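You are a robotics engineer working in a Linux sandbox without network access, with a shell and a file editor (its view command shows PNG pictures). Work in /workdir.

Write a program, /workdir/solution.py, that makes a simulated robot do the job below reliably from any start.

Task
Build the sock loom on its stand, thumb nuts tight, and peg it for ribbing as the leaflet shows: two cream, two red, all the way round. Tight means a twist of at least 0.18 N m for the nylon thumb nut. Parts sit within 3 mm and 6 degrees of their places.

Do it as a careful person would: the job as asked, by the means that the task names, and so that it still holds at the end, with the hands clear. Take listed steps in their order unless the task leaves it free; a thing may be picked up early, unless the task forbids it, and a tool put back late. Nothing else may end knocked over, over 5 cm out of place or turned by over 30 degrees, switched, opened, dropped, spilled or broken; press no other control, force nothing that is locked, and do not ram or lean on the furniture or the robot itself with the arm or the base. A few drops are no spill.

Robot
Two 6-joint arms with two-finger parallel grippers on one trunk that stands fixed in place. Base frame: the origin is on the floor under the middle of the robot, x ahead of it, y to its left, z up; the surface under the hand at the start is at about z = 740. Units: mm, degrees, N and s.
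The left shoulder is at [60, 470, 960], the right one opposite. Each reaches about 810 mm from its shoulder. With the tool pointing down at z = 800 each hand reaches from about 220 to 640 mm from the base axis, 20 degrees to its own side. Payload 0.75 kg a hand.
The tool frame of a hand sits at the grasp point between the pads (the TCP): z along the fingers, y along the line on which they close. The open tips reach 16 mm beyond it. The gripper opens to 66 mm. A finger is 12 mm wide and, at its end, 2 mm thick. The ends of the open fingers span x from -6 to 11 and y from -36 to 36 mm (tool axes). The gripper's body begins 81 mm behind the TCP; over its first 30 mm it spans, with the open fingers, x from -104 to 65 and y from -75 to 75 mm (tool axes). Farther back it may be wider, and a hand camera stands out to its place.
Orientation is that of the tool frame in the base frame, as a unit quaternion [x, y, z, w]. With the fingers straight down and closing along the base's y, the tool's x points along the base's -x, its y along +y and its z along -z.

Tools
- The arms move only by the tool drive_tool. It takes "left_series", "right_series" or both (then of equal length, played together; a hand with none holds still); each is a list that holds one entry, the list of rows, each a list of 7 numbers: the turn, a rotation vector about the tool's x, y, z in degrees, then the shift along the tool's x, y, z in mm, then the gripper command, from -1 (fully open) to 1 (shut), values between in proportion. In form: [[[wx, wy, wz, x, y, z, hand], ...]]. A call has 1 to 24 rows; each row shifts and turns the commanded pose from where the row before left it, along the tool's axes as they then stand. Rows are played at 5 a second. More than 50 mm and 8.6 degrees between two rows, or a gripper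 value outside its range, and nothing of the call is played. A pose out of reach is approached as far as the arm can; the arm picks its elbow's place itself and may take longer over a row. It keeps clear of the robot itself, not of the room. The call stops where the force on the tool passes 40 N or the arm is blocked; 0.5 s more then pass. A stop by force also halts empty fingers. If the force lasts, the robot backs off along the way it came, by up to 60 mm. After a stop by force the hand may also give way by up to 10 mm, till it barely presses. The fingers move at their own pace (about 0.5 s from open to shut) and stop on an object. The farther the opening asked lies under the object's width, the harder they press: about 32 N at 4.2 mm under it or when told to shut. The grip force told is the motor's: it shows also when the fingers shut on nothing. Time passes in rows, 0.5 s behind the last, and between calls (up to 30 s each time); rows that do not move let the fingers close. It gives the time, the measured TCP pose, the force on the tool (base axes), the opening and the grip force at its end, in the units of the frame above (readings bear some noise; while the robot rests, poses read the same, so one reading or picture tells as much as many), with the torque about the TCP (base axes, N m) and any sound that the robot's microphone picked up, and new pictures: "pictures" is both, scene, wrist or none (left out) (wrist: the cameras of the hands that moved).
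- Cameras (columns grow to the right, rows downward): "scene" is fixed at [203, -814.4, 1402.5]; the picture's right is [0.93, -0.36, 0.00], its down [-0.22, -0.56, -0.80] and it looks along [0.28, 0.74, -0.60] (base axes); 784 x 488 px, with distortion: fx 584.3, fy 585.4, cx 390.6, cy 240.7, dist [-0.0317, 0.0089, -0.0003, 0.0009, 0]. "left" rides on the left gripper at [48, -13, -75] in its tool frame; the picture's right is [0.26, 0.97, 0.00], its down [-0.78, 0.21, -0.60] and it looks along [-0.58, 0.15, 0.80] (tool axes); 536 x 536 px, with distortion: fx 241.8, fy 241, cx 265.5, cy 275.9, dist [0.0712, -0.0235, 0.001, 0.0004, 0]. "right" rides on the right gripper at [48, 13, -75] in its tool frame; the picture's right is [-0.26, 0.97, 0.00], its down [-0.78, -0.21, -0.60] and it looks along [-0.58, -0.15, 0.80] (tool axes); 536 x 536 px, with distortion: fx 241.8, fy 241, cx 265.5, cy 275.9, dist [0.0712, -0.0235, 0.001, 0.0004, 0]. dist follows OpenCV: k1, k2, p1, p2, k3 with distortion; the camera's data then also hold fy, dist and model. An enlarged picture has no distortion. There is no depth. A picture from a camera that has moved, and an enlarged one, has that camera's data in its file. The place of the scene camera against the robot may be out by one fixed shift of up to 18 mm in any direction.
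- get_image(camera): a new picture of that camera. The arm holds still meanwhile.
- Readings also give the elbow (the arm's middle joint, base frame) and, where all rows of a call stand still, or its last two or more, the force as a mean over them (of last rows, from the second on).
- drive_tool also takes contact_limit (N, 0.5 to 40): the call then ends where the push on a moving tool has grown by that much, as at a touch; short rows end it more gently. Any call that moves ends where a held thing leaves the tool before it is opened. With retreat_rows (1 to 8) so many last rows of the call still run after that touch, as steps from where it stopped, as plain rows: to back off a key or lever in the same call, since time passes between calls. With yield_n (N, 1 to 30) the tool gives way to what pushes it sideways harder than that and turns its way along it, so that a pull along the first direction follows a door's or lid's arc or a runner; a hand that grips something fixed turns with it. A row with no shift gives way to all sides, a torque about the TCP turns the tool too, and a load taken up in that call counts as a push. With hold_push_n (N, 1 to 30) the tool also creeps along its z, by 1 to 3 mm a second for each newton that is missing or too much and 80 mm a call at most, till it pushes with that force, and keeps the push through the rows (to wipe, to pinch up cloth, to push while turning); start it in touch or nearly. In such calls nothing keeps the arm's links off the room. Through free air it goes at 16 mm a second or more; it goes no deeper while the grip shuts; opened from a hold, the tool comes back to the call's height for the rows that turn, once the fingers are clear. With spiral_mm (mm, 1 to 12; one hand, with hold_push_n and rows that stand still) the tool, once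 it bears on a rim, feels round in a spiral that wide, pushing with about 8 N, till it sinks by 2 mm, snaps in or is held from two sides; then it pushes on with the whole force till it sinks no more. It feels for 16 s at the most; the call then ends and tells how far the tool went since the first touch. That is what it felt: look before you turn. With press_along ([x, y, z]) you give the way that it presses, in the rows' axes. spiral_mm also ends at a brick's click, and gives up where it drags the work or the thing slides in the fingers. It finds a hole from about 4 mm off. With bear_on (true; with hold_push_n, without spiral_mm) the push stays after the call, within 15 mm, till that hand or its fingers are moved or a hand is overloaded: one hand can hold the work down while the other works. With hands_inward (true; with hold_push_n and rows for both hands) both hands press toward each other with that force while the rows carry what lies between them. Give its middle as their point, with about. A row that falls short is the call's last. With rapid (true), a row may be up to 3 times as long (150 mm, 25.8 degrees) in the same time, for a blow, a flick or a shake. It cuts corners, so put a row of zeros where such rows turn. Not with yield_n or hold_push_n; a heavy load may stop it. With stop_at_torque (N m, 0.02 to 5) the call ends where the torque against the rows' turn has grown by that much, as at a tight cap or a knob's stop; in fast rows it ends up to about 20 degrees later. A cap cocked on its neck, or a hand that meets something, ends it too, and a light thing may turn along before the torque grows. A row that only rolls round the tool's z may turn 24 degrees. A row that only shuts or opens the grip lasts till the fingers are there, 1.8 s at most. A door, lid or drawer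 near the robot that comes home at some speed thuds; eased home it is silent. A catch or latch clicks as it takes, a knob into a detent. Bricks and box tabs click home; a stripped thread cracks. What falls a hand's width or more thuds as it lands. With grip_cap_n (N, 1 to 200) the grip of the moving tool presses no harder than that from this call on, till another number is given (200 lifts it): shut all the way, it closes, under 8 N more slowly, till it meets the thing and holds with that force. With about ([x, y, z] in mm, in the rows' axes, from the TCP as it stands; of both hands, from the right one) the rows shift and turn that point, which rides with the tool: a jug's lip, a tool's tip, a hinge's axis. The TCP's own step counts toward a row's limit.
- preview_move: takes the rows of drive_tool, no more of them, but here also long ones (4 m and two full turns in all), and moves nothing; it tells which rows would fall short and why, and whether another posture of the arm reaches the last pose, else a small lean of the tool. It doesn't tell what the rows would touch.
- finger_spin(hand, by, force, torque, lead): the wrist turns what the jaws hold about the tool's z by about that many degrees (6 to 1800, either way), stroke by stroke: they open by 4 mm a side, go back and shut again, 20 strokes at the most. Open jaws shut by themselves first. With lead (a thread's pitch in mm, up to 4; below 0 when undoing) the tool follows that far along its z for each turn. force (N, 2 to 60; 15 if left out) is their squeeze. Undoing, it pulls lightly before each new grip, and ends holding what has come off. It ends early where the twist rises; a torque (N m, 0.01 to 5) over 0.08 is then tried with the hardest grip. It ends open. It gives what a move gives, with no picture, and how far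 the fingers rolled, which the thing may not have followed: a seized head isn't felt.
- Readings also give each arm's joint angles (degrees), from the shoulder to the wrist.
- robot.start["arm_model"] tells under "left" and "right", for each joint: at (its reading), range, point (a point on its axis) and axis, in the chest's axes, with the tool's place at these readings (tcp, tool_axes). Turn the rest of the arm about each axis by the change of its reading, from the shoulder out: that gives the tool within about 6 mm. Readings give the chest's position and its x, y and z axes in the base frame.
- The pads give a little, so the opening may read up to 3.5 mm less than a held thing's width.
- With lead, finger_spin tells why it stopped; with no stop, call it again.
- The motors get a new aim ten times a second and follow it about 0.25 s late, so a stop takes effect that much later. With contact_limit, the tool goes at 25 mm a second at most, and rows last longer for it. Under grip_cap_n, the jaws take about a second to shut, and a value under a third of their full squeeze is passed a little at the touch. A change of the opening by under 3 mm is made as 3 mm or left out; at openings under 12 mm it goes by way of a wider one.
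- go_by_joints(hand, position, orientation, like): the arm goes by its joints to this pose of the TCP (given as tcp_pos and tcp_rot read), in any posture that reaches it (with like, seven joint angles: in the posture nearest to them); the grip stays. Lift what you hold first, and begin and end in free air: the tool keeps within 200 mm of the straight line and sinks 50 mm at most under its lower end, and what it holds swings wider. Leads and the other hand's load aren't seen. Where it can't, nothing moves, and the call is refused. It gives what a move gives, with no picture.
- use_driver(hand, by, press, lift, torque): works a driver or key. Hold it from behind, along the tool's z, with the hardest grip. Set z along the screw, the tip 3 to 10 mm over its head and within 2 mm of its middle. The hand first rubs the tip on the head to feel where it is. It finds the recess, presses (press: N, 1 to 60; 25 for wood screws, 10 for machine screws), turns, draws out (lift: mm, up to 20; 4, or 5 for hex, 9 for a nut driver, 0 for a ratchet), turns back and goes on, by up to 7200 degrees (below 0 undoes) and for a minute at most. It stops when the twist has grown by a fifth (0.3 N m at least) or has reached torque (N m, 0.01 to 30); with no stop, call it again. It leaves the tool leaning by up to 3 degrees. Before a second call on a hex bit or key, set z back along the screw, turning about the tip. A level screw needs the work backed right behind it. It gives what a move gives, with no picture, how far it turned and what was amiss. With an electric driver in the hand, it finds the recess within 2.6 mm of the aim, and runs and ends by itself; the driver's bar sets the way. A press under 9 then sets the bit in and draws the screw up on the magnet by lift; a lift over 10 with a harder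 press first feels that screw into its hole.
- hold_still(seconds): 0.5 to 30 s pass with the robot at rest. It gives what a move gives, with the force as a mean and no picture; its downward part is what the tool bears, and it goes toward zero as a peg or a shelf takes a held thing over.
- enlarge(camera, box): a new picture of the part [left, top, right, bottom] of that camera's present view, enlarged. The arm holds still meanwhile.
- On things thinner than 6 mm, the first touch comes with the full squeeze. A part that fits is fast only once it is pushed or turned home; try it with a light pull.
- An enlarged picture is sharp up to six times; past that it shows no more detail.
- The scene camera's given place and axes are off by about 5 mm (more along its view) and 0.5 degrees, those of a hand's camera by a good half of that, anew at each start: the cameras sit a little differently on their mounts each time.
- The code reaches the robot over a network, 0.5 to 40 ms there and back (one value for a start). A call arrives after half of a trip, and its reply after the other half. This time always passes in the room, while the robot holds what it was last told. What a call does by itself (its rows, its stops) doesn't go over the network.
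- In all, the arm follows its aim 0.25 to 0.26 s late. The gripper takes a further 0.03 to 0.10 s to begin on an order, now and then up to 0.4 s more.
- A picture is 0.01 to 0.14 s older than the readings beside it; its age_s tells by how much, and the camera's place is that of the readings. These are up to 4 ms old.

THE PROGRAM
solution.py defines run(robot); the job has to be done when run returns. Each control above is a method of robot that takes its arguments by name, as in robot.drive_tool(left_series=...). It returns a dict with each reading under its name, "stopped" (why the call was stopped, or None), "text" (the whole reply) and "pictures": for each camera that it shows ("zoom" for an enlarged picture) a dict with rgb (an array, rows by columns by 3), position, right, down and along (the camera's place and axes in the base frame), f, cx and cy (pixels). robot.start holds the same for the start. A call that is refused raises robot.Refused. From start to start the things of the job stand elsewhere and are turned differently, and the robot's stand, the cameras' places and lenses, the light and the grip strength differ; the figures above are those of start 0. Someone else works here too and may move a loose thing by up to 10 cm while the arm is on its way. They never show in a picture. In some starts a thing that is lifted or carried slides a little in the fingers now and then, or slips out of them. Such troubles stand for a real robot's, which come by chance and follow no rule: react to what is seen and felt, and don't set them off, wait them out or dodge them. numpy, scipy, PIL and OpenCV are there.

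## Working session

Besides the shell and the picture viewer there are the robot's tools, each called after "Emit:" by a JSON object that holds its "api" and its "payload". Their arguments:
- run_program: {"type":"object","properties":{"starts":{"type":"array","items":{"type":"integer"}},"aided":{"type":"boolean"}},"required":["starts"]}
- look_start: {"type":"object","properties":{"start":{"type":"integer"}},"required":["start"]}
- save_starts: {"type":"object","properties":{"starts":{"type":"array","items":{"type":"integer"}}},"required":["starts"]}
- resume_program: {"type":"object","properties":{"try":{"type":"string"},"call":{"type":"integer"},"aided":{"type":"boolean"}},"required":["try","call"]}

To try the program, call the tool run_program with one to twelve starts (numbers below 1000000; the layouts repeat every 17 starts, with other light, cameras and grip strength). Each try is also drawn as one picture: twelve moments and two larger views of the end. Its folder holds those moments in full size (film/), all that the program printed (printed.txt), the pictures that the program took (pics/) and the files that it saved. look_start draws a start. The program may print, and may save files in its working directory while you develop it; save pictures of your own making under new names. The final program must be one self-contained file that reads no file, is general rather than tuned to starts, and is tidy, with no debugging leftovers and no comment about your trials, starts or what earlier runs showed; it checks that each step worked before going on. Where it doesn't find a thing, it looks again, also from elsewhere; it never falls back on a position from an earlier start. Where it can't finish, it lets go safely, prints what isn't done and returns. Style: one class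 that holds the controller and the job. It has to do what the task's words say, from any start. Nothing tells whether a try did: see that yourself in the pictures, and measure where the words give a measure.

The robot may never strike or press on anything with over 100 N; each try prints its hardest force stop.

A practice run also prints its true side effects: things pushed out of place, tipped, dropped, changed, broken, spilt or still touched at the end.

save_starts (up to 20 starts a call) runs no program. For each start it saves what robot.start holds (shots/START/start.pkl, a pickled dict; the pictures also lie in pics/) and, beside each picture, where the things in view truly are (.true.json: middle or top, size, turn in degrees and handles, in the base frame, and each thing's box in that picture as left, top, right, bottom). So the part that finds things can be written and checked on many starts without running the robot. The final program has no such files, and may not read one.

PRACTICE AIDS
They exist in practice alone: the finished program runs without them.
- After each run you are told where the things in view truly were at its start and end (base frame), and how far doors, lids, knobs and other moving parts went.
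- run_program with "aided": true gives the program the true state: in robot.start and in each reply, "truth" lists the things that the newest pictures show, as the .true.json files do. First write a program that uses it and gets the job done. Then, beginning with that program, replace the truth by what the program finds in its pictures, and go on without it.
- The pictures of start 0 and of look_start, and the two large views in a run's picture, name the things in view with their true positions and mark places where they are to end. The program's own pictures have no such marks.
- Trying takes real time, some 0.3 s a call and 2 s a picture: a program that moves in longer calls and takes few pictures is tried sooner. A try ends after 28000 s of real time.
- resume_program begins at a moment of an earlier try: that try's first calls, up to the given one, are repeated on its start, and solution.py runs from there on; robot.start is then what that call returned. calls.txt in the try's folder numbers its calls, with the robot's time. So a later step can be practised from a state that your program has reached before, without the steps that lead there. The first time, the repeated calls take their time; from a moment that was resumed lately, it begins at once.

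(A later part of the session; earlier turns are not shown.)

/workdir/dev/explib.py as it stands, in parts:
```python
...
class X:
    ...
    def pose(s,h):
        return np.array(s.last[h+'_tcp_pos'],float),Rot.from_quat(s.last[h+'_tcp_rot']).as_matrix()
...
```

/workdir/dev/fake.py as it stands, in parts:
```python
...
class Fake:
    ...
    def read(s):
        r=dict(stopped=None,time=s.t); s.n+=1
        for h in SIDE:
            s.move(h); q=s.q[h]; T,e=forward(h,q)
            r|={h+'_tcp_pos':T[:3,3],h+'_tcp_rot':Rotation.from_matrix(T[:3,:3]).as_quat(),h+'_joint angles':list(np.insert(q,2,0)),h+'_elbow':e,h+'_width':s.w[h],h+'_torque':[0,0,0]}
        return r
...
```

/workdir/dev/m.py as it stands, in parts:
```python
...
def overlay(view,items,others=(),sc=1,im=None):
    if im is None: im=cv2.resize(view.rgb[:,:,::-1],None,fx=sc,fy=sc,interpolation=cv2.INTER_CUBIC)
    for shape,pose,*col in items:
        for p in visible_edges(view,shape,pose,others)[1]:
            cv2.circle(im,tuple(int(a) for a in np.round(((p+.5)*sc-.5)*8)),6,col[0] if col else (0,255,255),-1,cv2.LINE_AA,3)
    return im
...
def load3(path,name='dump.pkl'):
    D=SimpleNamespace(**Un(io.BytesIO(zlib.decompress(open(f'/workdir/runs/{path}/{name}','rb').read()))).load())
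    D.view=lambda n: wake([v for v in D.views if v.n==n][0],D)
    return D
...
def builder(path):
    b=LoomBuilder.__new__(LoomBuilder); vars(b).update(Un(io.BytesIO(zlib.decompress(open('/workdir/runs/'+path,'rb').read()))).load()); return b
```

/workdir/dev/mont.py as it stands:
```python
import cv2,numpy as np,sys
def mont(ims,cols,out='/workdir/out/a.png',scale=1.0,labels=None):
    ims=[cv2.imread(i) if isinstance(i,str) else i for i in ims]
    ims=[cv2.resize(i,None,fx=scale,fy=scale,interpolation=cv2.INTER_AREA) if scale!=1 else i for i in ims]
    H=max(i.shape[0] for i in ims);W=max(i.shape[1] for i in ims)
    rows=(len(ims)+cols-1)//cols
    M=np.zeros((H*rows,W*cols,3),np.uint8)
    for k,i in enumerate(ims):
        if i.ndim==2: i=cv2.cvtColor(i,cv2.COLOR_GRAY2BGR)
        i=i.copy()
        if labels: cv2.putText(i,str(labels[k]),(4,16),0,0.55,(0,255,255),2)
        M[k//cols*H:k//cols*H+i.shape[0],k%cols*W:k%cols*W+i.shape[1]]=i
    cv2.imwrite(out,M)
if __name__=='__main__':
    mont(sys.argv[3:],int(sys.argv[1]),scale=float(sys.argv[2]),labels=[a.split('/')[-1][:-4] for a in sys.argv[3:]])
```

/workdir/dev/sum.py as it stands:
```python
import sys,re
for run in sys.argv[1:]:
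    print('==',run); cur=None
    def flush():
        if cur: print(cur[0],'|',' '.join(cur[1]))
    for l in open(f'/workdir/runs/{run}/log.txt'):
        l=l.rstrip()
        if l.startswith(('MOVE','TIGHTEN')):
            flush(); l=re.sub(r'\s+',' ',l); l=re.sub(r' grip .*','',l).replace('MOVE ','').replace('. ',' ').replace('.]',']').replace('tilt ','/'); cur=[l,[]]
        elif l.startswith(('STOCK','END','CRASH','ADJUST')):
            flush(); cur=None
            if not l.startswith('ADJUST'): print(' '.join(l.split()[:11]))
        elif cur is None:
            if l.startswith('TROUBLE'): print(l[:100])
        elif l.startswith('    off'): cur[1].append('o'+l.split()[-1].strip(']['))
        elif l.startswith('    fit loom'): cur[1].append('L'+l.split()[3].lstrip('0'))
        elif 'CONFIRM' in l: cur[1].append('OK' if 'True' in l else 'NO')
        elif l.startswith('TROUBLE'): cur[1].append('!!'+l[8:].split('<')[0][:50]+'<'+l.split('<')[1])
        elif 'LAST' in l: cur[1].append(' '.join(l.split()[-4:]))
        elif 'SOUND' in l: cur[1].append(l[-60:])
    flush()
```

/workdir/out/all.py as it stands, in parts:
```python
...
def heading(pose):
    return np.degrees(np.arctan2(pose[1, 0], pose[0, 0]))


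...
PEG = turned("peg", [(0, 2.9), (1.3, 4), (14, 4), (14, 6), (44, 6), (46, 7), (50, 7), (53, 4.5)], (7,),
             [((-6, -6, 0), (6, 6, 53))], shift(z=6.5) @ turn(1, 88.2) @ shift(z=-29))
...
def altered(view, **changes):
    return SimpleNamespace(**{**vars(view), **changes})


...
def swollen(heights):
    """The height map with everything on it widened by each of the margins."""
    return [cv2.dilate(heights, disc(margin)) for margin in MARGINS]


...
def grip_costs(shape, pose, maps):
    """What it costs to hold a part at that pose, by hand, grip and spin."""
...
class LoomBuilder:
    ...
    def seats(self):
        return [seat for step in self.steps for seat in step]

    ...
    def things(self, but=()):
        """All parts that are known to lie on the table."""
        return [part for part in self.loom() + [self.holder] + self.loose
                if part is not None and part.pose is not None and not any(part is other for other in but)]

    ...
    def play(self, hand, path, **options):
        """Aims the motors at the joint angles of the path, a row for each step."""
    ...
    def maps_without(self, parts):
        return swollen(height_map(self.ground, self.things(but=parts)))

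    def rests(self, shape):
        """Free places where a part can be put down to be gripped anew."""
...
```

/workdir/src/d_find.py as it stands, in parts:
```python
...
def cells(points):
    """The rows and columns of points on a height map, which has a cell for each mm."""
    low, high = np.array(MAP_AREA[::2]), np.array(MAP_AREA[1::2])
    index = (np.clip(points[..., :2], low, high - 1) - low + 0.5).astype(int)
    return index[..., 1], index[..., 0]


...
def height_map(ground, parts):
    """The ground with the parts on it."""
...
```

```bash
cd /workdir; python3 dev/sum.py 024_start41 024_start36 | cut -c1-200 | grep -v "peg.*OK$" ; cat dev/tr.py dev/sf.py
```

```text
== 024_start41
STOCK n=86 t=109 cpu=85 .. .. .... ...... ...... stan(431,72,748) 0.2
n=86 t=109 cros(308,362,749) -> seat [431 142 766] left 8.9 /0 0 | L.80/287 o o0.3 OK
n=111 t=173 cros(476,364,749) -> seat [431 1 766] left 9.9 /15 15 | L.91/214 L.92/391 o4.2 o4.8 o2.9 o0.6 L.90/299 OK
n=145 t=213 rail(571,-203,749) -> seat [467 72 775] right 16.8 /30 30 | L.86/476 L.86/386 o22.1 o2.6 o2.2 o1.9 L.77/778 OK
n=170 t=248 rail(519,-191,749) -> seat [396 72 776] right 14.3 /15 15 | L.83/508 L.90/403 o21.9 o0.3 L.77/584 OK
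n=194 t=285 thum(554,472,747) -> seat [468 148 796] left 8.3 /0 0 | L.94/340 L.96/238 L.65/290 o7.1 L.74/521 OK
TIGHTEN n=220 t=320 [468 148 796] | L.61/368 OK 25 39 42 50
n=378 t=535 thum(417,464,747) -> seat [466 -4 797] left 10.1 /15 15 | !!the fingers missed the thumb nut < take  L.62/3484
STOCK n=438 t=582 cpu=30 xx xx T... ...... ...... stan(430,72,748) 0.6
n=438 t=582 thum(604,451,747) -> seat [467 -4 796] left 10.1 /15 15 | L.74/335 L.85/254 L.73/241 o6.5 L.70/311 OK
TIGHTEN n=461 t=644 [468 -4 796] | L.63/366 OK 28 32 36 43
n=657 t=900 thum(413,390,747) -> seat [394 147 797] left 8.3 /0 0 | L.66/307 L.60/208 L.64/248 o7.5 L.68/289 o L.65/498 OK
TIGHTEN n=688 t=943 [394 147 797] | L.65/403 OK 15 24 40 46
n=842 t=1153 thum(360,452,747) -> seat [397 -5 797] left 10.2 /15 15 | L.60/331 L.58/213 L.59/191 o L.61/183 o L.62/201 L.70/216 o9.4 L.76/253 o6.1 L.70/358 OK
TIGHTEN n=886 t=1219 [397 -5 796] | L.68/397 OK 20 26 48 53
n=1069 t=1470 peg(392,-293,756) -> rest [ 392 -113 756] right 21.3 /0 0 | o7.4 o
n=1088 t=1498 peg(393,-113,755) -> seat [465 109 782] left 11.3 /30 30 | L.59/327 L.62/210 o9.7 o8.9 o7.9 o6.8 L.60/280 !!the peg is not in its seat < confirm  L.57/7427 L.46/5997 !!the loom is not to
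CRASH Traceback (most recent call last):
END n=1377 t=1834 real=4034 cpu=262 {'go_by_joints': [22.0, 32.0], 'drive_tool': [1022.0, 3193.0],
== 024_start36
STOCK n=86 t=109 cpu=106 .. .. .... ...... ...... stan(496,22,748) 0.2
n=86 t=109 cros(510,297,750) -> seat [496 92 766] left 9.6 /0 0 | L.76/224 o5.4 o1.9 o L.87/225 OK
n=116 t=180 cros(438,218,749) -> rest [ 368 -120 748] left 23.1 /30 30 | 
n=134 t=210 cros(368,-120,748) -> seat [496 -47 766] right 10.0 /15 15 | L.76/319 o3.4 o0.2 OK
n=158 t=244 rail(578,-253,749) -> seat [532 22 777] right 21.1 /45 45 | L.80/226 L.90/571 L.87/218 o26.1 o o0.5 L.68/324 OK
n=187 t=283 rail(556,-423,749) -> seat [460 23 778] right 12.3 /15 15 | L.84/339 L.86/261 o27.2 o19.8 o-0.4 L.77/547 OK
n=214 t=319 thum(638,449,748) -> seat [531 98 796] left 9.1 /15 15 | !!the thumb nut is not where it was < approach  L.70/3686
STOCK n=274 t=368 cpu=47 xx xx .... ...... ...... stan(497,22,749) -0.0
n=274 t=368 thum(626,397,748) -> seat [532 98 797] left 9.1 /15 15 | L.78/404 L.87/261 L.64/302 o L.62/409 OK
TIGHTEN n=299 t=430 [532 98 798] | L.68/231 OK 30 37 41 44
n=499 t=683 thum(501,366,748) -> rest [369 80 749] left 19.2 /0 0 | 
n=514 t=706 thum(369,80,749) -> seat [532 -53 797] right 11.2 /30 30 | L.77/463 L.76/300 L.74/212 o6.2 L.71/235 OK
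TIGHTEN n=537 t=738 [533 -53 797] | L.77/297 OK 21 21 37 42
n=736 t=991 thum(588,414,748) -> seat [458 97 798] left 8.3 /0 0 | L.58/289 L.67/271 L.64/310 o5.9 L.67/526 OK
TIGHTEN n=762 t=1027 [460 98 797] | L.67/388 OK 22 17 57 61
n=925 t=1246 thum(397,375,748) -> seat [458 -50 796] left 12.7 /30 30 | L.75/483 L.77/292 L.78/245 o6.2 L.69/230 OK
TIGHTEN n=950 t=1286 [459 -52 797] | L.75/435 OK 15 25 44 48
n=1127 t=1531 peg(623,-159,748) -> rest [ 385 -140 755] right 38.6 /45 43 | 
n=1332 t=1828 pegR(504,-132,748) -> seat [481 80 783] right 20.6 /45 45 | L.74/119 L.74/249 !!a pose is out of reach < play  L.63/8276
STOCK n=1405 t=1911 cpu=34 xx xx TTTT xxxxxx xx..x. stan(493,21,749) -0.2
n=1405 t=1911 pegR(539,-236,748) -> seat [481 79 782] right 20.6 /45 45 | L.72/118 L.73/232 o11.9 o8.4 o-0.3 L.78/127 OK !!no peg can be brought to its seat < choose  L.59/5709 L.59/5722
STOCK n=1489 t=2027 cpu=47 xx xx TTTT xxxxxx xx..xx stan(493,22,749) -0.2
n=1489 t=2027 pegR(654,-149,748) -> seat [457 9 783] right 11.5 /30 30 | L.81/419 L.81/351 o10.1 o4.2 o-3.6 L.80/314 OK !!no peg can be brought to its seat < choose  L.64/3347
STOCK n=1564 t=2126 cpu=29 xx xx TTTT xxxxxx xxx.xx stan(493,22,749) -0.0
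TROUBLE no peg can be brought to its seat < choose < choose < work < work < build < run < <module>
STOCK n=1617 t=2197 cpu=35 xx xx TTTT xxxxxx xxx.xx stan(493,21,749) -0.1
TROUBLE no peg can be brought to its seat < choose < choose < work < work < build < run < <module>
STOCK n=1670 t=2267 cpu=64 xx xx TTTT xxxxxx xxx.xx stan(493,22,749) -0.0
TROUBLE no peg can be brought to its seat < too often
CRASH Traceback (most recent call last):
END n=1670 t=2267 real=4917 cpu=402 {'go_by_joints': [32.0, 54.0], 'drive_tool': [1266.0, 3893.0],
exec(open('/workdir/dev/m.py').read())
D=load3(sys.argv[1]); a,b=int(sys.argv[2]),int(sys.argv[3])
print(D.offset)
for n,h,aim,q,F,T,sag in D.trace:
    if a<=n<=b:
        r=[l for l in D.log if l['n']==n][0]['res']
        print(n,h[0],'aim',aim.round(1),'q-aim',(q-aim).round(1),'sag',sag.round(1),'j3',r[h+'_joint angles'][2],'F',F,r['stopped'])
exec(open('/workdir/dev/m.py').read())
showfits(load3(sys.argv[1]),[int(a) for a in sys.argv[4:]],int(sys.argv[2]),float(sys.argv[3]))
```

```bash
cd /workdir; awk '/MOVE n=762/,/TIGHTEN n=861/' runs/024_start37/log.txt | grep -v "+ " | cut -c1-150 | head -60; python3 dev/sf.py 024_start37 4 0.55 764 832 835 860 867 982 1001 1041
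```

```text
MOVE n=762 t=1092 thum(667,424,761)L180 -> rest [ 305. -151.  762.] left 40.7 tilt 45 45 grip [ 7. -6.  8.]
  anchor 763 left [-0.   1.2  0.5  0.   0.  -0. ] None
    fit thumb nut v765 0.86/70 [ 0.3 -0.5 -0.8  0.3  0.3 -0. ]
    fit thumb nut v765 0.89/67 [ 0.2 -0.5 -5.   0.1 -0.3  0. ]
MOVE n=765 t=1098 thum(668,423,740) -> seat [397. -58. 797.] left 10.6 tilt 15 15 grip [ 1.  0. 21.]
    fit thumb nut v767 0.71/55 [ 0.3  0.6  0.2 -0.2 -0.2 -0. ]
    fit thumb nut v767 0.85/70 [ 0.3  0.6  5.1 -0.   0.2  0. ]
MOVE n=767 t=1103 thum(668,424,761)L180 -> rest [ 305. -151.  762.] left 40.7 tilt 45 45 grip [ 7. -6.  8.]
    fit thumb nut v769 0.85/69 [ 0.  -1.  -0.8  0.2  0.4  0. ]
    fit thumb nut v769 0.69/52 [-0.1 -1.  -0.1  0.  -0.1  0. ]
  770 slide z=791.3 F [-10.   4.   4.] w 35.0 [ 0.2  1.4 -1.   0.1  0.1 -0.1]
  771 slide z=775.2 F [-10.   3.   4.] w 35.0 [-0.4  0.5  0.8  0.1  0.1 -0.1]
  772 slide z=757.7 F [-16.   5.  11.] w 35.0 [ 1.6 -0.4  5.4  0.  -0.2 -0. ]
  773 slide z=757.6 F [-9.  3. 15.] w 35.0 [ 2.4 -0.6  5.2  0.2 -0.3 -0.2]
  774 slide z=758.1 F [-0.  0. 16.] w 35.0 [ 3.  -1.4  5.8  0.2 -0.5 -0.6]
TROUBLE the fingers don't get to the thumb nut < take < work < work < build < run < <module> < _run_code
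  776 slide z=806.4 F [ 9. -3. -5.] w 35.0 [ -3.5   0.4 -11.7  -0.2   1.    0.1]
  anchor 777 left [0.  1.3 0.5 0.1 0.3 0.1] None
STOCK n=826 t=1155 cpu=43 xx xx TTT. ...... ...... stan(434,18,749) -0.6 peg (414,-255,749) 13 pegR(389,-438,739) pegR(523,-400,748) pegR(607,-147,748
MOVE n=826 t=1155 thum(668,423,739) -> seat [398. -58. 797.] left 10.7 tilt 15 15 grip [ 1.  0. 21.]
    fit thumb nut v830 0.72/58 [ 0.   0.6  0.8 -0.1 -0.4  0. ]
    fit thumb nut v830 0.87/71 [-0.1  0.7  5.8 -0.1 -0.1 -0. ]
MOVE n=830 t=1192 thum(667,424,761)L180 -> rest [ 306. -151.  762.] left 40.7 tilt 45 45 grip [ 7. -6.  8.]
    fit thumb nut v833 0.84/68 [ 0.5 -0.8 -1.   0.4  0.2 -0. ]
    fit thumb nut v833 0.95/71 [ 0.4 -0.7 -5.2  0.2 -0.4  0. ]
MOVE n=833 t=1201 thum(668,423,740) -> seat [398. -58. 797.] left 10.7 tilt 16 15 grip [ 1.  0. 21.]
    fit thumb nut v835 0.73/57 [-0.1  0.7  0.2 -0.1 -0.1 -0. ]
    fit thumb nut v835 0.68/56 [-1.9  0.3  7.2  0.1 -0.5  0. ]
  836 slide z=803.9 F [3. 0. 3.] w 35.0 [ 1.3 -1.1  3.   0.  -0.3 -0.1]
  837 slide z=783.5 F [ 2. -1.  4.] w 35.0 [ 1.7  0.9  0.7 -0.1 -0.3  0.1]
  838 slide z=761.1 F [-11.   2.   6.] w 35.0 [-2.5  1.   0.3  0.1  0.5  0.3]
  839 slide z=761.1 F [-15.   1.   8.] w 35.0 [-0.4  0.5  0.3  0.1  0.1  0.1]
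  841 slide z=815.1 F [ 1. -1. -6.] w 24.2 [-1.2 -0.4 -6.3 -0.1  0.5 -0.1]
    fit held thumb nut v843 0.74/56 [ 0.1  0.3  0.8 -0.   0.4  0. ]
    held 1 [ 0.1  0.3  0.8 -0.   0.4  0. ]
    fit loom v843 0.78/463 [ 0.5  0.  -0.1 -0.2 -0.2 -0.3]
    aimed 2
  844 slide z=835.6 F [ 2. -3.  3.] w 24.2 [ 0.2  0.9 -0.2  0.   0.   0. ]
    fit held thumb nut v845 0.82/63 [ 0.2  0.  -0.4 -0.2  0.4  0. ]
    held 2 [-0.   0.  -0.1 -0.1 -0.1  0. ]
    fit loom v845 0.77/303 [ 0.   0.2 -0.4 -0.1  0.1  0.1]
  846 slide z=834.4 F [-2.  3.  3.] w 24.2 [ 0.2 -1.7  2.8 -0.5 -0.3 -0.2]
  847 slide z=828.8 F [-10.  16.  -0.] w 24.2 [-1.5  1.1 -2.8  0.3  0.5 -0. ]
  848 slide z=831.5 F [  6. -12.  -3.] w 24.2 [ 0.2 -1.4 -0.1 -0.5 -0.1 -0.1]
  849 slide z=823.0 F [ 1. -3.  3.] w 24.2 [ 0.1 -0.3  1.4 -0.2 -0.2 -0.3]
    fit held thumb nut v851 0.75/57 [-0.2  0.1  0.1 -0.1 -0.7  0. ]
    held 3 [ 0.  0. -0. -0. -0.  0.]
    fit loom v851 0.84/310 [ 0.2 -0.4  0.2  0.4 -0.7  0.2]
    off [2.  4.6]
  852 slide z=834.2 F [-9. 18.  0.] w 24.0 [ 0.2  1.5 -0.5  0.4  0.2 -0.2]
  853 slide z=831.2 F [1. 0. 3.] w 24.0 [-0.1 -0.   0.5 -0.  -0.1  0.1]
  854 slide z=822.2 F [ 2. -4.  4.] w 24.0 [ 0.1 -0.3  1.5 -0.1 -0.1 -0. ]
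    fit held thumb nut v856 0.72/56 [-3.1  0.4 -2.2  0.1  0.8 -0. ]
    held 1 [-2.4  0.2 -3.   0.2  1.7 -0.1]
    fit loom v856 0.83/296 [ 0.9  0.4  0.8  0.3 -0.9  0.1]
    off [0.8 7.3]
  859 slide z=877.6 F [-2.  3. -4.] w 34.6 [ 0.5  0.1 -2.2  0.3 -0.1 -0. ]
    fit loom v861 0.74/405 [ 0.5  0.   0.9  0.1 -1.  -0.1]
    fit thumb nut v861 0.57/43 [-0.1  0.6  2.6 -0.2 -1.6 -0. ]
  CONFIRM TrueTraceback (most recent call last):
  File "/workdir/dev/sf.py", line 2, in <module>
    showfits(load3(sys.argv[1]),[int(a) for a in sys.argv[4:]],int(sys.argv[2]),float(sys.argv[3]))
    ~~~~~~~~^^^^^^^^^^^^^^^^^^^^^^^^^^^^^^^^^^^^^^^^^^^^^^^^^^^^^^^^^^^^^^^^^^^^^^^^^^^^^^^^^^^^^^^
  File "<string>", line 57, in showfits
  File "<string>", line 52, in <lambda>
IndexError: list index out of range
```

```bash
cd /workdir; python3 dev/sf.py 024_start37 4 0.6 765 833 843 856 861 867 982 1041; python3 -c "
from PIL import Image; print(Image.open('/workdir/out/a.png').size)"
```

```text
(1288, 644)
```

View /workdir/out/a.png

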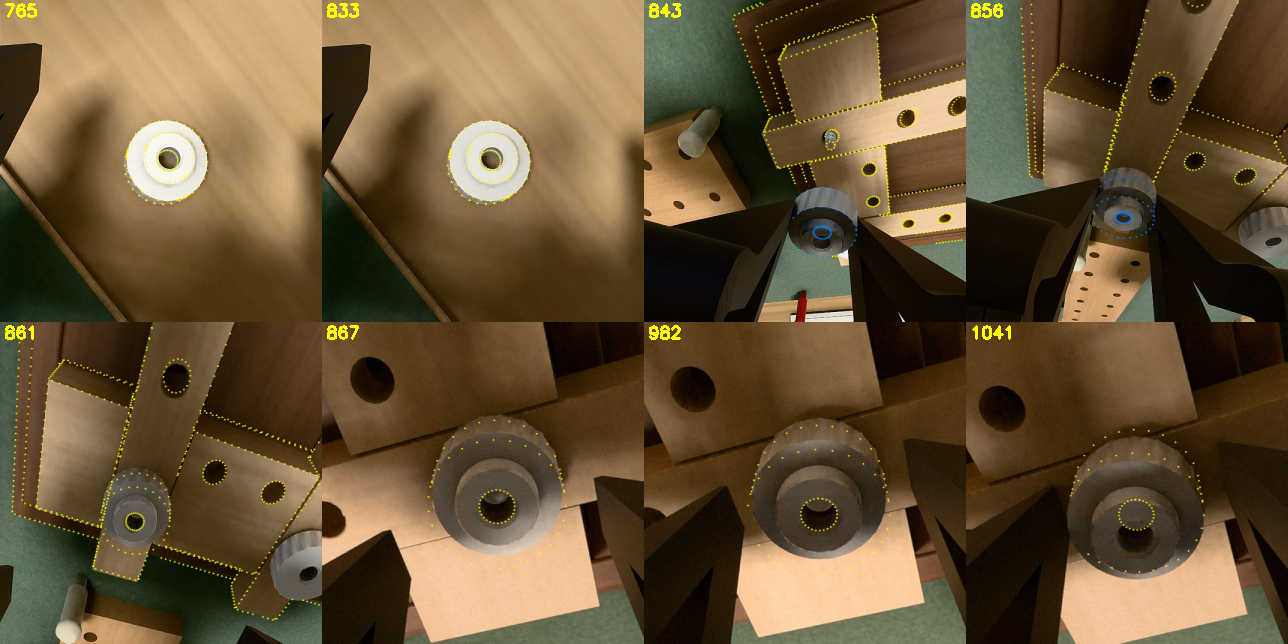

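```bash
cd /workdir; awk '/MOVE n=941/,/STOCK n=999/' runs/024_start47/log.txt | cut -c1-150 | head -30;  awk '/MOVE n=1125/,/STOCK n=1244/' runs/024_start47/log.txt | grep -v "+ " | cut -c1-150 | head -30; awk '/MOVE n=1088/,/END/' runs/024_start41/log.txt | cut -c1-150 | grep -v "^ *File\|^    [a-z]*[.( ]\{1\}.*)$" | head -60
```

```text
MOVE n=941 t=1312 thum(692,429,739) -> seat [436. -13. 796.] left 12.3 tilt 30 30 grip [-1.  0. 21.]
  anchor 942 left [-0.   1.2  0.5  0.1  0.1 -0. ] None
    fit thumb nut v944 0.48/41 [-1.1 -0.3  4.2 -0.   1.   0. ]
    fit thumb nut v944 0.51/42 [-2.9 -0.4  0.3 -0.3  1.5 -0. ]
  945 slide z=819.9 F [14. -0. -5.] w 65.9 [ 0.7  0.3  1.  -0.   0.   0. ]
    fit thumb nut v946 0.56/48 [ 0.  -0.4  3.  -0.6  0.5 -0. ]
    fit thumb nut v946 0.52/42 [-2.9 -0.3  0.5  0.1  1.2  0. ]
  947 slide z=821.1 F [13. -0. -4.] w 65.9 [ 0.7 -0.2 -0.2  0.  -0.1 -0. ]
TROUBLE the thumb nut is not where it was < approach < work < work < build < run < <module> < _run_code
  949 slide z=879.1 F [-1. -0. -6.] w 65.9 [-2.1  0.9 -1.5 -0.1  0.1  0.6]
  anchor 950 left [-0.   1.3  0.5  0.3  0.2 -0.2] None
    fit loom v952+ 0.59/5854 [ 1.2 -0.3  0.7 -0.1 -0.2 -0.3]
    fit loom v952+ 0.63/6247 [ 0.6 -0.7  0.7 -0.  -0.2 -0.8]
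    fit cross bar v952+ 0.91/845 [-1.6  0.4  0.6  0.4 -0.1 -0.4]
    fit cross bar v952+ 0.91/759 [-0.3  0.5  0.5 -0.  -0.3 -0.2]
    fit rail v952+ 0.93/1488 [ 0.3  0.1  0.1  0.  -0.7  0.4]
    fit rail v952+ 0.84/835 [-1.1 -0.  -0.2 -0.3 -4.4  0.2]
    fit thumb nut v952+ 0.91/362 [-1.   0.   0.5  0.3 -1.7 -0. ]
    fit thumb nut v952+ 0.95/331 [-0.   0.2  0.3 -0.8 -1.3  0. ]
    fit thumb nut v952+ 0.92/228 [-1.   0.5  0.7 -0.2 -1.6 -0. ]
    fit thumb nut v952+ 0.27/64 [-0.1  0.3 -0.8 -0.6 -0.6  0. ]
    fit peg v952+ 0.35/126 [-0.3  0.1  4.2 -0.2  0.8 -0. ]
    fit peg v952+ 0.40/181 [-0.  -0.3  3.5 -0.5 -0.2  0. ]
    fit peg v952+ 0.28/53 [ 0.1 -0.3  4.7  0.5 -0.7  0. ]
    fit peg v952+ 0.24/44 [-0.   0.1  5.5 -1.1 -0.3 -0. ]
    fit peg v952+ 0.24/92 [ 0.3  0.7  4.2  0.9 -0.5 -0. ]
    fit peg v952+ 0.23/57 [ 0.   0.2  7.3  1.  -0.5 -0. ]
STOCK n=999 t=1360 cpu=52 xx xx TTT. ...... ...... stan(478,61,748) -3.8 peg (463,-207,750) 13 pegR(481,-81,748) pegR(482,-117,756) pegR(517,-282,748)
MOVE n=1125 t=1534 thum(692,429,748) -> seat [435. -11. 796.] left 11.3 tilt 30 30 grip [-1.  0. 21.]
    fit thumb nut v1129 0.60/51 [-1.2 -0.3 -3.2 -0.   0.8  0. ]
    fit thumb nut v1129 0.62/51 [-2.7 -0.9  7.2  1.1  0.4  0. ]
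  1130 slide z=816.1 F [13.  0. -4.] w 65.9 [-0.5  0.1 -3.6  0.2  0.5  0.1]
    fit thumb nut v1131 0.52/45 [-0.1 -0.2 -5.3 -0.4  0.4 -0. ]
    fit thumb nut v1131 0.56/46 [-4.   4.7 -2.7  0.1 -0.1  0. ]
  1132 slide z=817.5 F [13.  0. -4.] w 65.9 [-0.   0.  -0.2 -0.  -0.1 -0. ]
TROUBLE the thumb nut is not where it was < approach < work < work < build < run < <module> < _run_code
  1134 slide z=876.7 F [-0. -0. -6.] w 65.9 [-0.4 -0.6 -0.8 -0.4  0.3  0.3]
  anchor 1135 left [ 0.   1.3  0.5  0.2  0.2 -0. ] None
STOCK n=1184 t=1614 cpu=50 xx xx TTT. ...... ...... stan(476,63,748) -4.0 peg (462,-207,750) 13 pegR(481,-81,748) pegR(482,-117,756) pegR(517,-282,748
MOVE n=1184 t=1614 thum(681,429,752)L90 -> rest [348. -71. 761.] left 34.0 tilt 30 30 grip [-10.   0.  10.]
    fit thumb nut v1187 0.72/56 [-7.2 -1.7  5.5 -0.   0.1  5.2]
MOVE n=1187 t=1651 thum(673,428,758)L90 -> rest [348. -71. 761.] left 33.2 tilt 30 30 grip [-10.   0.  10.]
    fit thumb nut v1189 0.68/52 [ 0.9 -0.1 -0.2 -0.1  1.  -1.2]
  1190 slide z=823.8 F [14. -0. -4.] w 65.9 [ 0.2  0.4 -0.8 -0.1 -0.1 -0.1]
    fit thumb nut v1191 0.68/54 [ 3.8  0.3 -0.6  0.  -0.6 -0.5]
  1192 slide z=826.1 F [12. -0. -4.] w 65.9 [-0.6  0.1  1.  -0.  -0.1  0. ]
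TROUBLE the thumb nut is not where it was < approach < work < work < build < run < <module> < _run_code
  1194 slide z=884.0 F [-0. -1. -5.] w 65.9 [-0.7  1.  -1.2  0.1 -0.1  0.7]
  anchor 1195 left [ 0.   1.3  0.4  0.2  0.3 -0.1] None
STOCK n=1244 t=1696 cpu=55 xx xx TTT. ...... ...... stan(476,63,748) -4.0 peg (462,-207,750) 13 pegR(415,-145,748) pegR(527,-192,748) pegR(482,-117,75
MOVE n=1088 t=1498 peg(393,-113,755) -> seat [465. 109. 782.] left 11.3 tilt 30 30 grip [-1.  1. 51.]
  anchor 1089 right [-0.   1.3  0.4  0.1  0.1 -0. ] None
    fit peg v1092 0.91/68 [ 0.7  0.8 -1.4  0.5 -0.2  0. ]
  1093 slide z=841.8 F [-0.  2.  4.] w 21.8 [ 0.3  1.5 -2.4  0.4  0.2 -0.1]
  1094 slide z=823.4 F [ 3. -2.  2.] w 21.8 [ 0.   0.1 -2.8  0.2  0.1  0. ]
  1095 slide z=805.6 F [ 1. -0.  4.] w 21.8 [-0.2 -0.4  1.4  0.   0.1  0.1]
  1097 slide z=860.0 F [ 2. -0. -5.] w 12.4 [-0.8  1.2 -5.3  0.5  0.1  0. ]
    fit held peg v1099 0.97/88 [-0.4  0.6  2.1 -0.1 -1.4  0.1]
    held 1 [-0.5  0.6  2.2 -0.1 -1.4  0.1]
    fit loom v1099 0.59/327 [-0.4  0.5  1.   0.6 -0.2  0.2]
    aimed 2
  1100 slide z=859.7 F [ 1. -0.  4.] w 12.4 [ 0.3 -0.7  1.7 -0.2 -0.4  0.2]
    fit held peg v1101 0.97/88 [ 0.1 -0.  -0.2 -0.1 -0.1  0. ]
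    held 2 [ 0.  0.  0. -0.  0.  0.]
    fit loom v1101 0.62/210 [-0.1  2.5  0.8  1.5 -0.9  0.4]
  1102 slide z=858.4 F [ 4. -4.  1.] w 12.4 [ 0.1 -2.1  2.1  0.  -0.2 -0.2]
  1103 slide z=856.0 F [ 4. -4.  0.] w 12.4 [-1.  -0.1 -0.4  0.   0.1  0. ]
  1104 slide z=857.3 F [-0. -1. -0.] w 12.4 [ 0.6  0.2  1.  -0.1  0.   0.2]
  1105 slide z=848.1 F [-2.  1.  7.] w 12.4 [ 1.1  0.3  1.7 -0.2  0.   0.4]
    off [1.1 9.7]
  1106 slide z=847.1 F [ 0. -0. 12.] w 12.4 [ 4.2 -4.7 12.8 -1.5 -1.2  0.6]
    off [8.  8.9]
  1107 slide z=846.1 F [-2.  1. 14.] w 12.4 [ 5.8 -7.5 16.8 -1.7 -1.7  0.3]
    off [11.6  7.9]
  1108 slide z=844.9 F [-3. -0. 15.] w 12.4 [  7.3 -10.5  22.6  -2.4  -2.3   0.5]
    off [15.7  6.8]
  1111 slide z=902.4 F [ 1. -1. -6.] w 23.4 [-0.4  1.  -2.9  0.5  0.3  0.1]
    fit loom v1113 0.60/280 [ 1.  -0.  -2.   1.3 -0.5 -0.3]
    fit peg v1113 0.42/32 [-0.2 -0.4 -3.9  0.3  1.1  0. ]
TROUBLE the peg is not in its seat < confirm < confirm < work < work < build < run < <module>
  1115 slide z=961.1 F [ 1. -0. -4.] w 66.0 [-0.3  0.9 -2.1  0.1 -0.   0.1]
  anchor 1116 left [ 0.   1.3  0.5 -0.2  0.   0. ] None
    fit loom v1118+ 0.57/7427 [ 1.2 -0.9 -2.2  0.   0.1 -0.4]
    fit loom v1118+ 0.46/5997 [ 1.  -0.7 -2.1  0.4 -0.1 -0.9]
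TROUBLE the loom is not to be seen < find_loom < take_stock < take_stock < build < run < <module> < _run_code
  1167 slide z=1068.0 F [ -7. -14.  -7.] w 21.9 [-0.3 -0.4 -0.2  0.2 -0.   0. ]
  anchor 1168 right [ 0.1  1.4  0.6 -0.1 -0.2 -0. ] None
    fit loom v1171+ 0.56/5484 [ 1.3 -0.4 -2.3  0.3  0.1 -0.3]
    fit loom v1171+ 0.45/4354 [ 1.2 -0.6 -2.   0.  -0.  -0.8]
TROUBLE the loom is not to be seen < find_loom < take_stock < take_stock < build < run < <module> < _run_code
  1220 slide z=1070.0 F [ -8. -12.  -7.] w 21.9 [-0.6  0.2 -0.5 -0.1  0.1  0. ]
  anchor 1221 right [ 0.   1.4  0.3 -0.   0.1  0. ] None
    fit loom v1224+ 0.52/2840 [ 0.8  0.2 -2.7  0.8  0.5 -0.2]
    fit loom v1224+ 0.47/2608 [ 1.5 -7.4 -2.6  0.2 -0.3 -2.3]
TROUBLE the loom is not to be seen < find_loom < take_stock < take_stock < build < run < <module> < _run_code
  1273 slide z=1067.4 F [-7. -8. -6.] w 21.9 [ 0.1 -0.3 -1.8 -0.3  0.2 -0. ]
  anchor 1274 right [0.  1.3 0.3 0.  0.1 0. ] None
    fit loom v1277+ 0.57/7344 [ 1.1 -0.7 -2.4  0.2  0.2 -0.3]
    fit loom v1277+ 0.45/5797 [ 0.7 -0.8 -1.9  0.1  0.3 -0.8]
TROUBLE the loom is not to be seen < find_loom < take_stock < take_stock < build < run < <module> < _run_code
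  1326 slide z=1070.3 F [ -7. -14.  -7.] w 21.9 [-1.  -1.8 -0.6  0.   0.1  0.1]
  anchor 1327 right [ 0.1  1.5 -0.3 -0.1  0.7  0. ] None
    fit loom v1330+ 0.57/5477 [ 1.  -0.2 -2.2  0.3  0.2 -0.3]
    fit loom v1330+ 0.45/4227 [ 1.1 -0.4 -1.8  0.3 -0.1 -0.8]
TROUBLE the loom is not to be seen < too often
CRASH Traceback (most recent call last):
    try: b.build()
         ~~~~~~~^^
    ~~~~~~~~~~~~~~~^^^^^^^^^^^^^^^^^^^^^
    t=time.time(); super().take_stock(views)
```

```bash
cd /workdir; cat > dev/h1.py <<'E'
exec(open('/workdir/dev/m.py').read())
ims=[];labs=[]
def shown(run,ns):
    D=load3(run)
    for n in ns:
        v=D.view(n); im=v.rgb[:,:,::-1].copy()
        for f in D.fits:
            if f[0]==n: overlay(v if f[6] is None else altered(v,free=v.between),[(f[1],f[3],(0,255,255) if f[6] is None else (255,128,0))],f[4],im=im)
        ims.append(im); labs.append(n)
shown('024_start47',[944,1187,709]); shown('024_start41',[1099,1101,1113])
mont(ims,3,scale=.95,labels=labs)
E
python3 dev/h1.py
```

```text
(no output)
```

View /workdir/out/a.png

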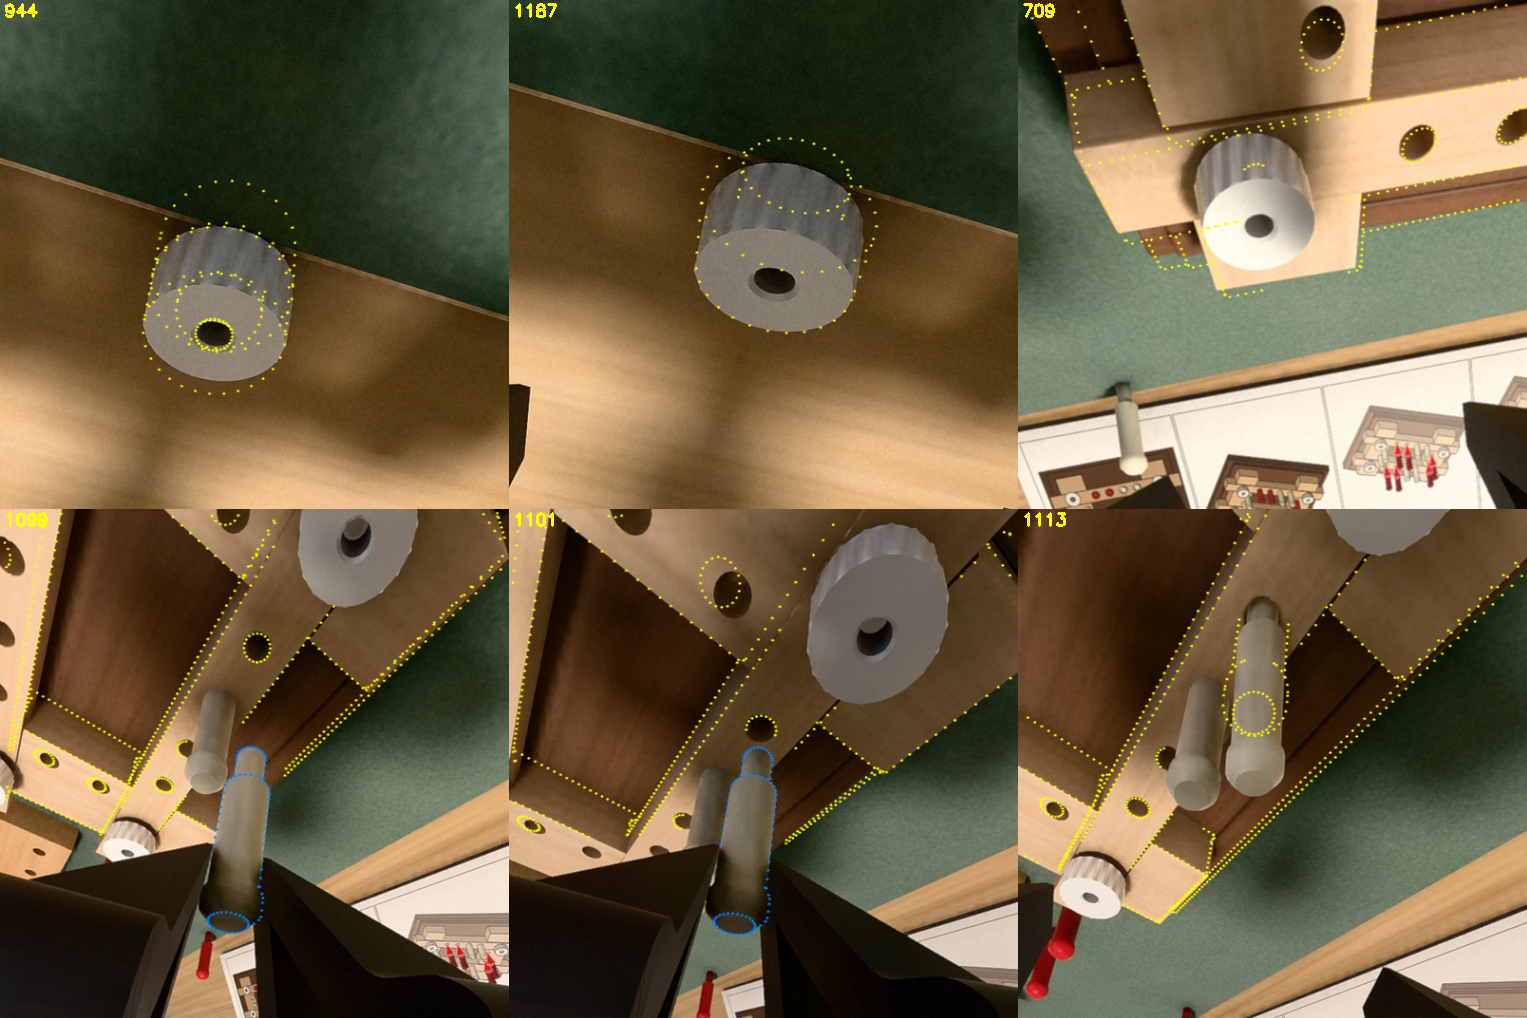

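```bash
cd /workdir; cat > dev/h2.py <<'E'
exec(open('/workdir/dev/m.py').read())
import os,re
for run in sys.argv[1:]:
    cks=sorted(int(f[2:-4]) for f in os.listdir('/workdir/runs/'+run) if f.startswith('ck'))
    for n in cks[2::2][:12]:
        b=builder(f'{run}/ck{n}.pkl'); print(run,n,b.stand.pose[:3,3].round(1),round(heading(b.stand.pose),1),[s.play.round(1).tolist() for s in b.seats()[:4]])
E
python3 dev/h2.py 024_start41;  awk '/MOVE n=1332/,/STOCK n=1564/' runs/024_start36/log.txt | grep -v "+ " | cut -c1-170 | head -90
```

```text
024_start41 145 [430.9  71.4 747.2] 0.3 [[-0.4, 0.5], [-0.2, 0.1], [-0.3, 0.3], [-0.3, 0.3]]
024_start41 194 [431.9  72.3 747.8] -0.1 [[0.1, 0.1], [-0.1, 0.1], [0.7, 1.2], [-1.5, 1.1]]
024_start41 378 [429.4  71.4 749.3] 0.4 [[0.8, 0.1], [-0.1, 0.1], [0.7, 1.2], [-1.5, 1.1]]
024_start41 461 [430.2  71.2 748. ] 0.3 [[0.8, 0.1], [1.1, 0.2], [0.7, 1.2], [-1.5, 1.1]]
024_start41 688 [431.6  70.8 748.8] 0.9 [[-0.2, 0.4], [1.0, 0.3], [0.7, 1.2], [-1.5, 1.1]]
024_start41 886 [432.2  70.9 747.8] 1.0 [[-1.1, 0.1], [-0.7, 1.0], [0.7, 1.2], [-1.5, 1.1]]
024_start41 1069 [428.9  71.3 748.2] 1.4 [[-1.1, 0.1], [-0.7, 1.1], [0.7, 1.1], [-1.5, 1.1]]
MOVE n=1332 t=1828 pegR(504,-132,748) -> seat [481.  80. 783.] right 20.6 tilt 45 45 grip [ 2. -3. 56.]
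  anchor 1333 right [ 0.   1.3  0.4  0.3  0.2 -0.1] None
    fit peg v1335 0.97/88 [-0.9  1.1  2.6  0.4  0.1 -0. ]
  1336 slide z=844.5 F [-6. -2.  3.] w 22.0 [-0.3 -0.5 -1.9 -0.5 -0.   0. ]
  1337 slide z=829.6 F [2. 0. 4.] w 22.0 [-0.2  0.9  1.2  0.2 -0.1  0.2]
  1338 slide z=805.2 F [1. 1. 3.] w 22.0 [ 0.   0.5 -1.2 -0.  -0.2  0.1]
  1340 slide z=864.3 F [ 0.  1. -6.] w 12.6 [-0.5  0.3 -1.   0.1  0.2  0.2]
    fit held peg v1343 0.92/81 [-0.3  0.3  0.2 -0.   0.4  0. ]
    held 1 [-0.2  0.2  0.2 -0.   0.4  0. ]
    fit loom v1343 0.74/119 [ 0.6 -0.9  1.3 -1.  -0.2  0.3]
    fit held peg v1345 0.87/77 [-0.  -0.  -0.1 -0.  -0.4  0. ]
    held 2 [ 0.  -0.  -0.   0.  -0.1 -0. ]
    fit loom v1345 0.74/249 [ 0.5  0.5 -0.  -0.3 -0.3 -0.1]
    aimed 6
  1347 slide z=860.5 F [1. 1. 3.] w 12.6 [-0.6 -0.9  0.3  0.1  0.3  0.1]
    fit held peg v1348 0.69/64 [-10.8  -0.5   8.8   0.4 -21.7  -0.3]
    held 1 [-10.8  -0.6   8.7   0.5 -21.8  -0.4]
TROUBLE a pose is out of reach < play < play < follow < slide < slide < settle < lower_into
STOP 1348 t_width: 12.6 | right_grip_force: 20.7 | right_joint angles: [54.9, 50.0, 0.0, 60.6, -22.6, 31.2, 34.6] | right_elbow: [213.8, -251.2, 1107.0] | right joints al
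  1349 slide z=916.8 F [ 2.  2. -5.] w 12.6 [ 0.6 -1.1 -3.8 -0.3  0.1 -0.4]
  1351 slide z=817.4 F [0. 2. 8.] w 12.9 [-2.9  8.6  9.7  0.8 -0.4  0.1]
  1354 slide z=874.2 F [ 2.  1. -5.] w 23.8 [-1.  -1.1 -2.  -0.1  0.   0.1]
  anchor 1355 right [ 0.   1.2  0.6 -0.1 -0.3  0. ] None
STOCK n=1405 t=1911 cpu=34 xx xx TTTT xxxxxx xx..x. stan(493,21,749) -0.2 peg (478,-253,750) 2 pegR(539,-236,748) pegR(530,-145,754)L88
MOVE n=1405 t=1911 pegR(539,-236,748) -> seat [481.  79. 782.] right 20.6 tilt 45 45 grip [-2.  3. 56.]
    fit peg v1408 0.92/98 [-0.5 -0.3  1.8  0.3  0.2 -0. ]
  1409 slide z=846.9 F [-0.  1.  3.] w 22.4 [-0.1  0.3  1.3  0.1  0.1  0.1]
  1410 slide z=827.7 F [ 0. -1.  3.] w 22.4 [-0.3 -0.1  0.   0.2  0.2  0.1]
  1411 slide z=804.8 F [-6. -6.  4.] w 22.4 [ 0.6  0.6 -0.8  0.   0.1  0.1]
  1413 slide z=862.0 F [ 1.  1. -5.] w 12.9 [-0.7 -1.1 -2.6 -0.3 -0.1 -0.6]
    fit held peg v1416 0.91/81 [-1.6 -1.5  0.8  1.4 -0.5 -1.3]
    held 1 [-1.6 -1.6  0.8  1.5 -0.4 -1.5]
    fit loom v1416 0.72/118 [ 0.1  0.3 -0.1 -0.3 -0.2 -0.2]
    fit held peg v1418 0.91/80 [ 0.   0.  -0.3  0.1 -0.3 -0.1]
    held 2 [ 0.   0.  -0.1  0.  -0.1 -0. ]
    fit loom v1418 0.73/232 [ 0.1 -0.   1.1 -0.2 -0.3  0.1]
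    aimed 6
  1420 slide z=860.5 F [2. 0. 3.] w 12.9 [-1.2  1.4  0.7 -0.1 -0.2  0.1]
    fit held peg v1421 0.85/75 [ 0.1  0.1 -0.1 -0.1  0.   0.1]
    held 3 [ 0.   0.  -0.1 -0.  -0.1  0. ]
  1422 slide z=853.2 F [-3. -4.  4.] w 12.9 [-0.2 -0.6 -2.6 -0.2  0.5 -0.1]
  1423 slide z=853.8 F [ 8.  9. -4.] w 12.9 [ 0.8 -0.9 -2.  -0.2  0.1 -0.2]
  1424 slide z=853.8 F [ 3.  6. -5.] w 12.9 [ 0.1 -0.8 -2.  -0.2  0.2 -0.3]
  1425 slide z=849.7 F [0. 2. 3.] w 12.9 [ 0.5  0.8  3.9  0.3 -0.2  0.1]
    off [ 1.3 11.9]
  1426 slide z=859.1 F [ 1.  2. -4.] w 12.9 [-0.4  0.4 -0.7  0.1  0.2  0.1]
  1427 slide z=858.7 F [-0. -0.  2.] w 12.9 [ 0.6  0.   2.9  0.2 -0.3  0.1]
  1428 slide z=857.7 F [ -6. -11.   1.] w 12.9 [ 0.1 -0.6  1.9 -0.  -0.1 -0. ]
  1429 slide z=857.0 F [ -8. -11.   2.] w 12.9 [ 1.1  0.7  1.2  0.  -0.2 -0. ]
  1430 slide z=846.2 F [1. 1. 3.] w 12.9 [ 0.5 -0.4  0.4  0.  -0.2 -0.1]
    off [0.8 8.4]
  1431 slide z=837.4 F [-1. -3.  6.] w 12.9 [ 0.3  0.5  3.6  0.1 -0.4  0.2]
    off [ 0.9 -0.3]
  1434 slide z=892.5 F [ 0.  1. -6.] w 23.8 [-1.5 -0.3 -4.4 -0.1  0.4 -0. ]
    fit loom v1436 0.78/127 [-0.8 -0.7  0.5 -0.7 -0.3 -0.2]
    fit peg v1436 0.88/59 [ 0.2  0.5 -1.  -0.4  1.  -0. ]
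  CONFIRM True
TROUBLE no peg can be brought to its seat < choose < choose < work < work < build < run < <module>
  1438 slide z=952.0 F [ 2.  2. -4.] w 65.8 [-0.1 -0.5 -3.7 -0.1  0.3 -0.2]
  anchor 1439 right [ 0.   1.2  0.4  0.3  0.4 -0.2] None
STOCK n=1489 t=2027 cpu=47 xx xx TTTT xxxxxx xx..xx stan(493,22,749) -0.2 peg (478,-253,750) 2 pegR(654,-149,748) pegR(530,-146,754)L88
MOVE n=1489 t=2027 pegR(654,-149,748) -> seat [457.   9. 783.] right 11.5 tilt 30 30 grip [-1. -1. 51.]
    fit peg v1491 0.91/98 [ 0.9  1.2  0.  -0.2  0.3  0. ]
  1492 slide z=839.7 F [-13.  -8.   2.] w 22.4 [ 0.8 -0.6  1.1 -0.1 -0.4  0. ]
  1493 slide z=819.8 F [ 1. -0.  3.] w 22.4 [-0.6 -0.  -0.7  0.1  0.3 -0.1]
  1494 slide z=795.1 F [-8. -4.  4.] w 22.4 [-2.  -0.6 -3.5 -0.3  0.6  0.1]
  1495 slide z=798.9 F [16.  8. -5.] w 22.4 [ 0.8  0.1  0.3 -0.  -0.3  0.2]
  1497 slide z=855.9 F [ 3.  1. -5.] w 10.8 [-0.4 -1.  -3.7 -0.3  0.   0. ]
    fit held peg v1499 0.87/71 [ 1.7  0.2 -1.   0.1 -0.1 -0. ]
    held 1 [ 1.9  0.2 -1.   0.   0.2 -0. ]
    fit loom v1499 0.81/419 [-0.3  0.3  0.1 -0.2 -0.3  0.1]
    aimed 2
  1500 slide z=856.3 F [0. 0. 4.] w 10.8 [ 0.3  0.5  0.5 -0.   0.1 -0. ]
    fit held peg v1501 0.82/67 [-1.7 -0.9  8.6  0.2 -0.5 -0.1]
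    held 1 [-1.8 -0.9  9.4  0.2 -0.1 -0.1]
    fit loom v1501 0.81/351 [ 0.1 -0.1  0.2 -0.4 -0.4 -0. ]
  1502 slide z=857.3 F [ 9. 10. -4.] w 10.8 [ 1.  -0.2 -1.8  0.1 -0.1 -0.2]
  1503 slide z=858.8 F [ 1.  1. -5.] w 10.8 [ 0.  -0.7 -0.4 -0.1  0.1 -0. ]
  1504 slide z=851.2 F [-1. -1.  3.] w 10.8 [ 0.9  0.1  2.1 -0.1  0.1 -0.2]
    off [ 0.8 10.1]
  1505 slide z=845.2 F [1. 2. 6.] w 10.8 [ 2.3  4.3  8.1  1.  -0.5 -0.3]
    off [6.  4.2]
  1506 slide z=837.4 F [1. 3. 4.] w 10.8 [ 2.   4.3  5.3  0.8 -0.8  0.1]
    off [ 5.8 -3.6]
  1509 slide z=896.9 F [ 2.  1. -5.] w 21.7 [ 0.1  0.7 -1.4 -0.2  0.1  0.2]
    fit loom v1511 0.80/314 [ 0.  -0.6 -0.  -0.1 -0.4  0.3]
    fit peg v1511 0.93/74 [-0.1  0.5  0.1 -0.1 -0.2  0. ]
  CONFIRM True
TROUBLE no peg can be brought to its seat < choose < choose < work < work < build < run < <module>
  1513 slide z=961.4 F [ 1.  1. -4.] w 66.1 [ 0.4  0.7 -0.2 -0.2  0.1  0.2]
```

```bash
cd /workdir; cat > dev/h3.py <<'E'
exec(open('/workdir/dev/m.py').read())
b=builder('024_start36/ck1617.pkl'); p=b.loose[0]; print(p.pose.round(2),b.holder.pose[:3,3],heading(b.holder.pose))
c=grip_costs(PEG,p.pose,b.maps_without([p])); print(c.min(2).round(1))
c=grip_costs(PEG,p.pose,b.maps_without([p,b.holder])); print('no holder',c.min(2).round(1))
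c=grip_costs(PEG,p.pose,swollen(b.ground)); print('no others',c.min(2).round(1))
seat=[s for s in b.seats() if not s.filled][0]
c=grip_costs(PEG,seat.pose,b.maps_without([p])); print('seat',c.min(2).round(1))
print(len(b.rests(PEG)))
H=height_map(b.ground,b.things()); r,c=cells(p.pose[:3,3]); im=cv2.applyColorMap(np.uint8(np.clip((H[r-120:r+160,c-150:c+130]-738)*2.5,0,255)),cv2.COLORMAP_JET)
D=load3('024_start36'); v=D.view(1348); im2=v.rgb[:,:,::-1].copy()
for f in D.fits:
    if f[0]==1348: overlay(altered(v,free=v.between),[(f[1],f[3],(255,128,0))],f[4],im=im2)
mont([cv2.resize(im,(536,536),interpolation=0),im2,D.view(1345).rgb[:,:,::-1].copy()],3,scale=.9,labels=[0,1348,1345])
E
python3 dev/h3.py
```

```text
[[  -0.02   -0.79   -0.62  529.98]
 [   0.02   -0.62    0.79 -145.4 ]
 [  -1.      0.      0.03  753.71]
 [   0.      0.      0.      1.  ]] [ 477.9  -253.13  749.99] 0.3289120379355395
[[inf inf inf inf inf inf inf inf inf inf inf inf inf inf inf]
 [inf inf inf inf inf inf inf inf inf inf inf inf inf inf inf]]
no holder [[inf inf inf inf inf inf inf inf inf inf inf inf inf inf inf]
 [inf inf inf inf inf inf inf inf inf inf inf inf inf inf inf]]
no others [[inf inf inf inf inf inf inf inf inf inf inf inf inf inf inf]
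 [inf inf inf inf inf inf inf inf inf 1.6 1.6 inf inf inf inf]]
seat [[inf inf 3.5 3.3 5.6 2.8 7.7 8.4 8.4 inf inf inf inf inf inf]
 [inf inf 2.5 2.2 4.7 3.1 7.6 6.  8.3 inf inf inf inf inf inf]]
63
```

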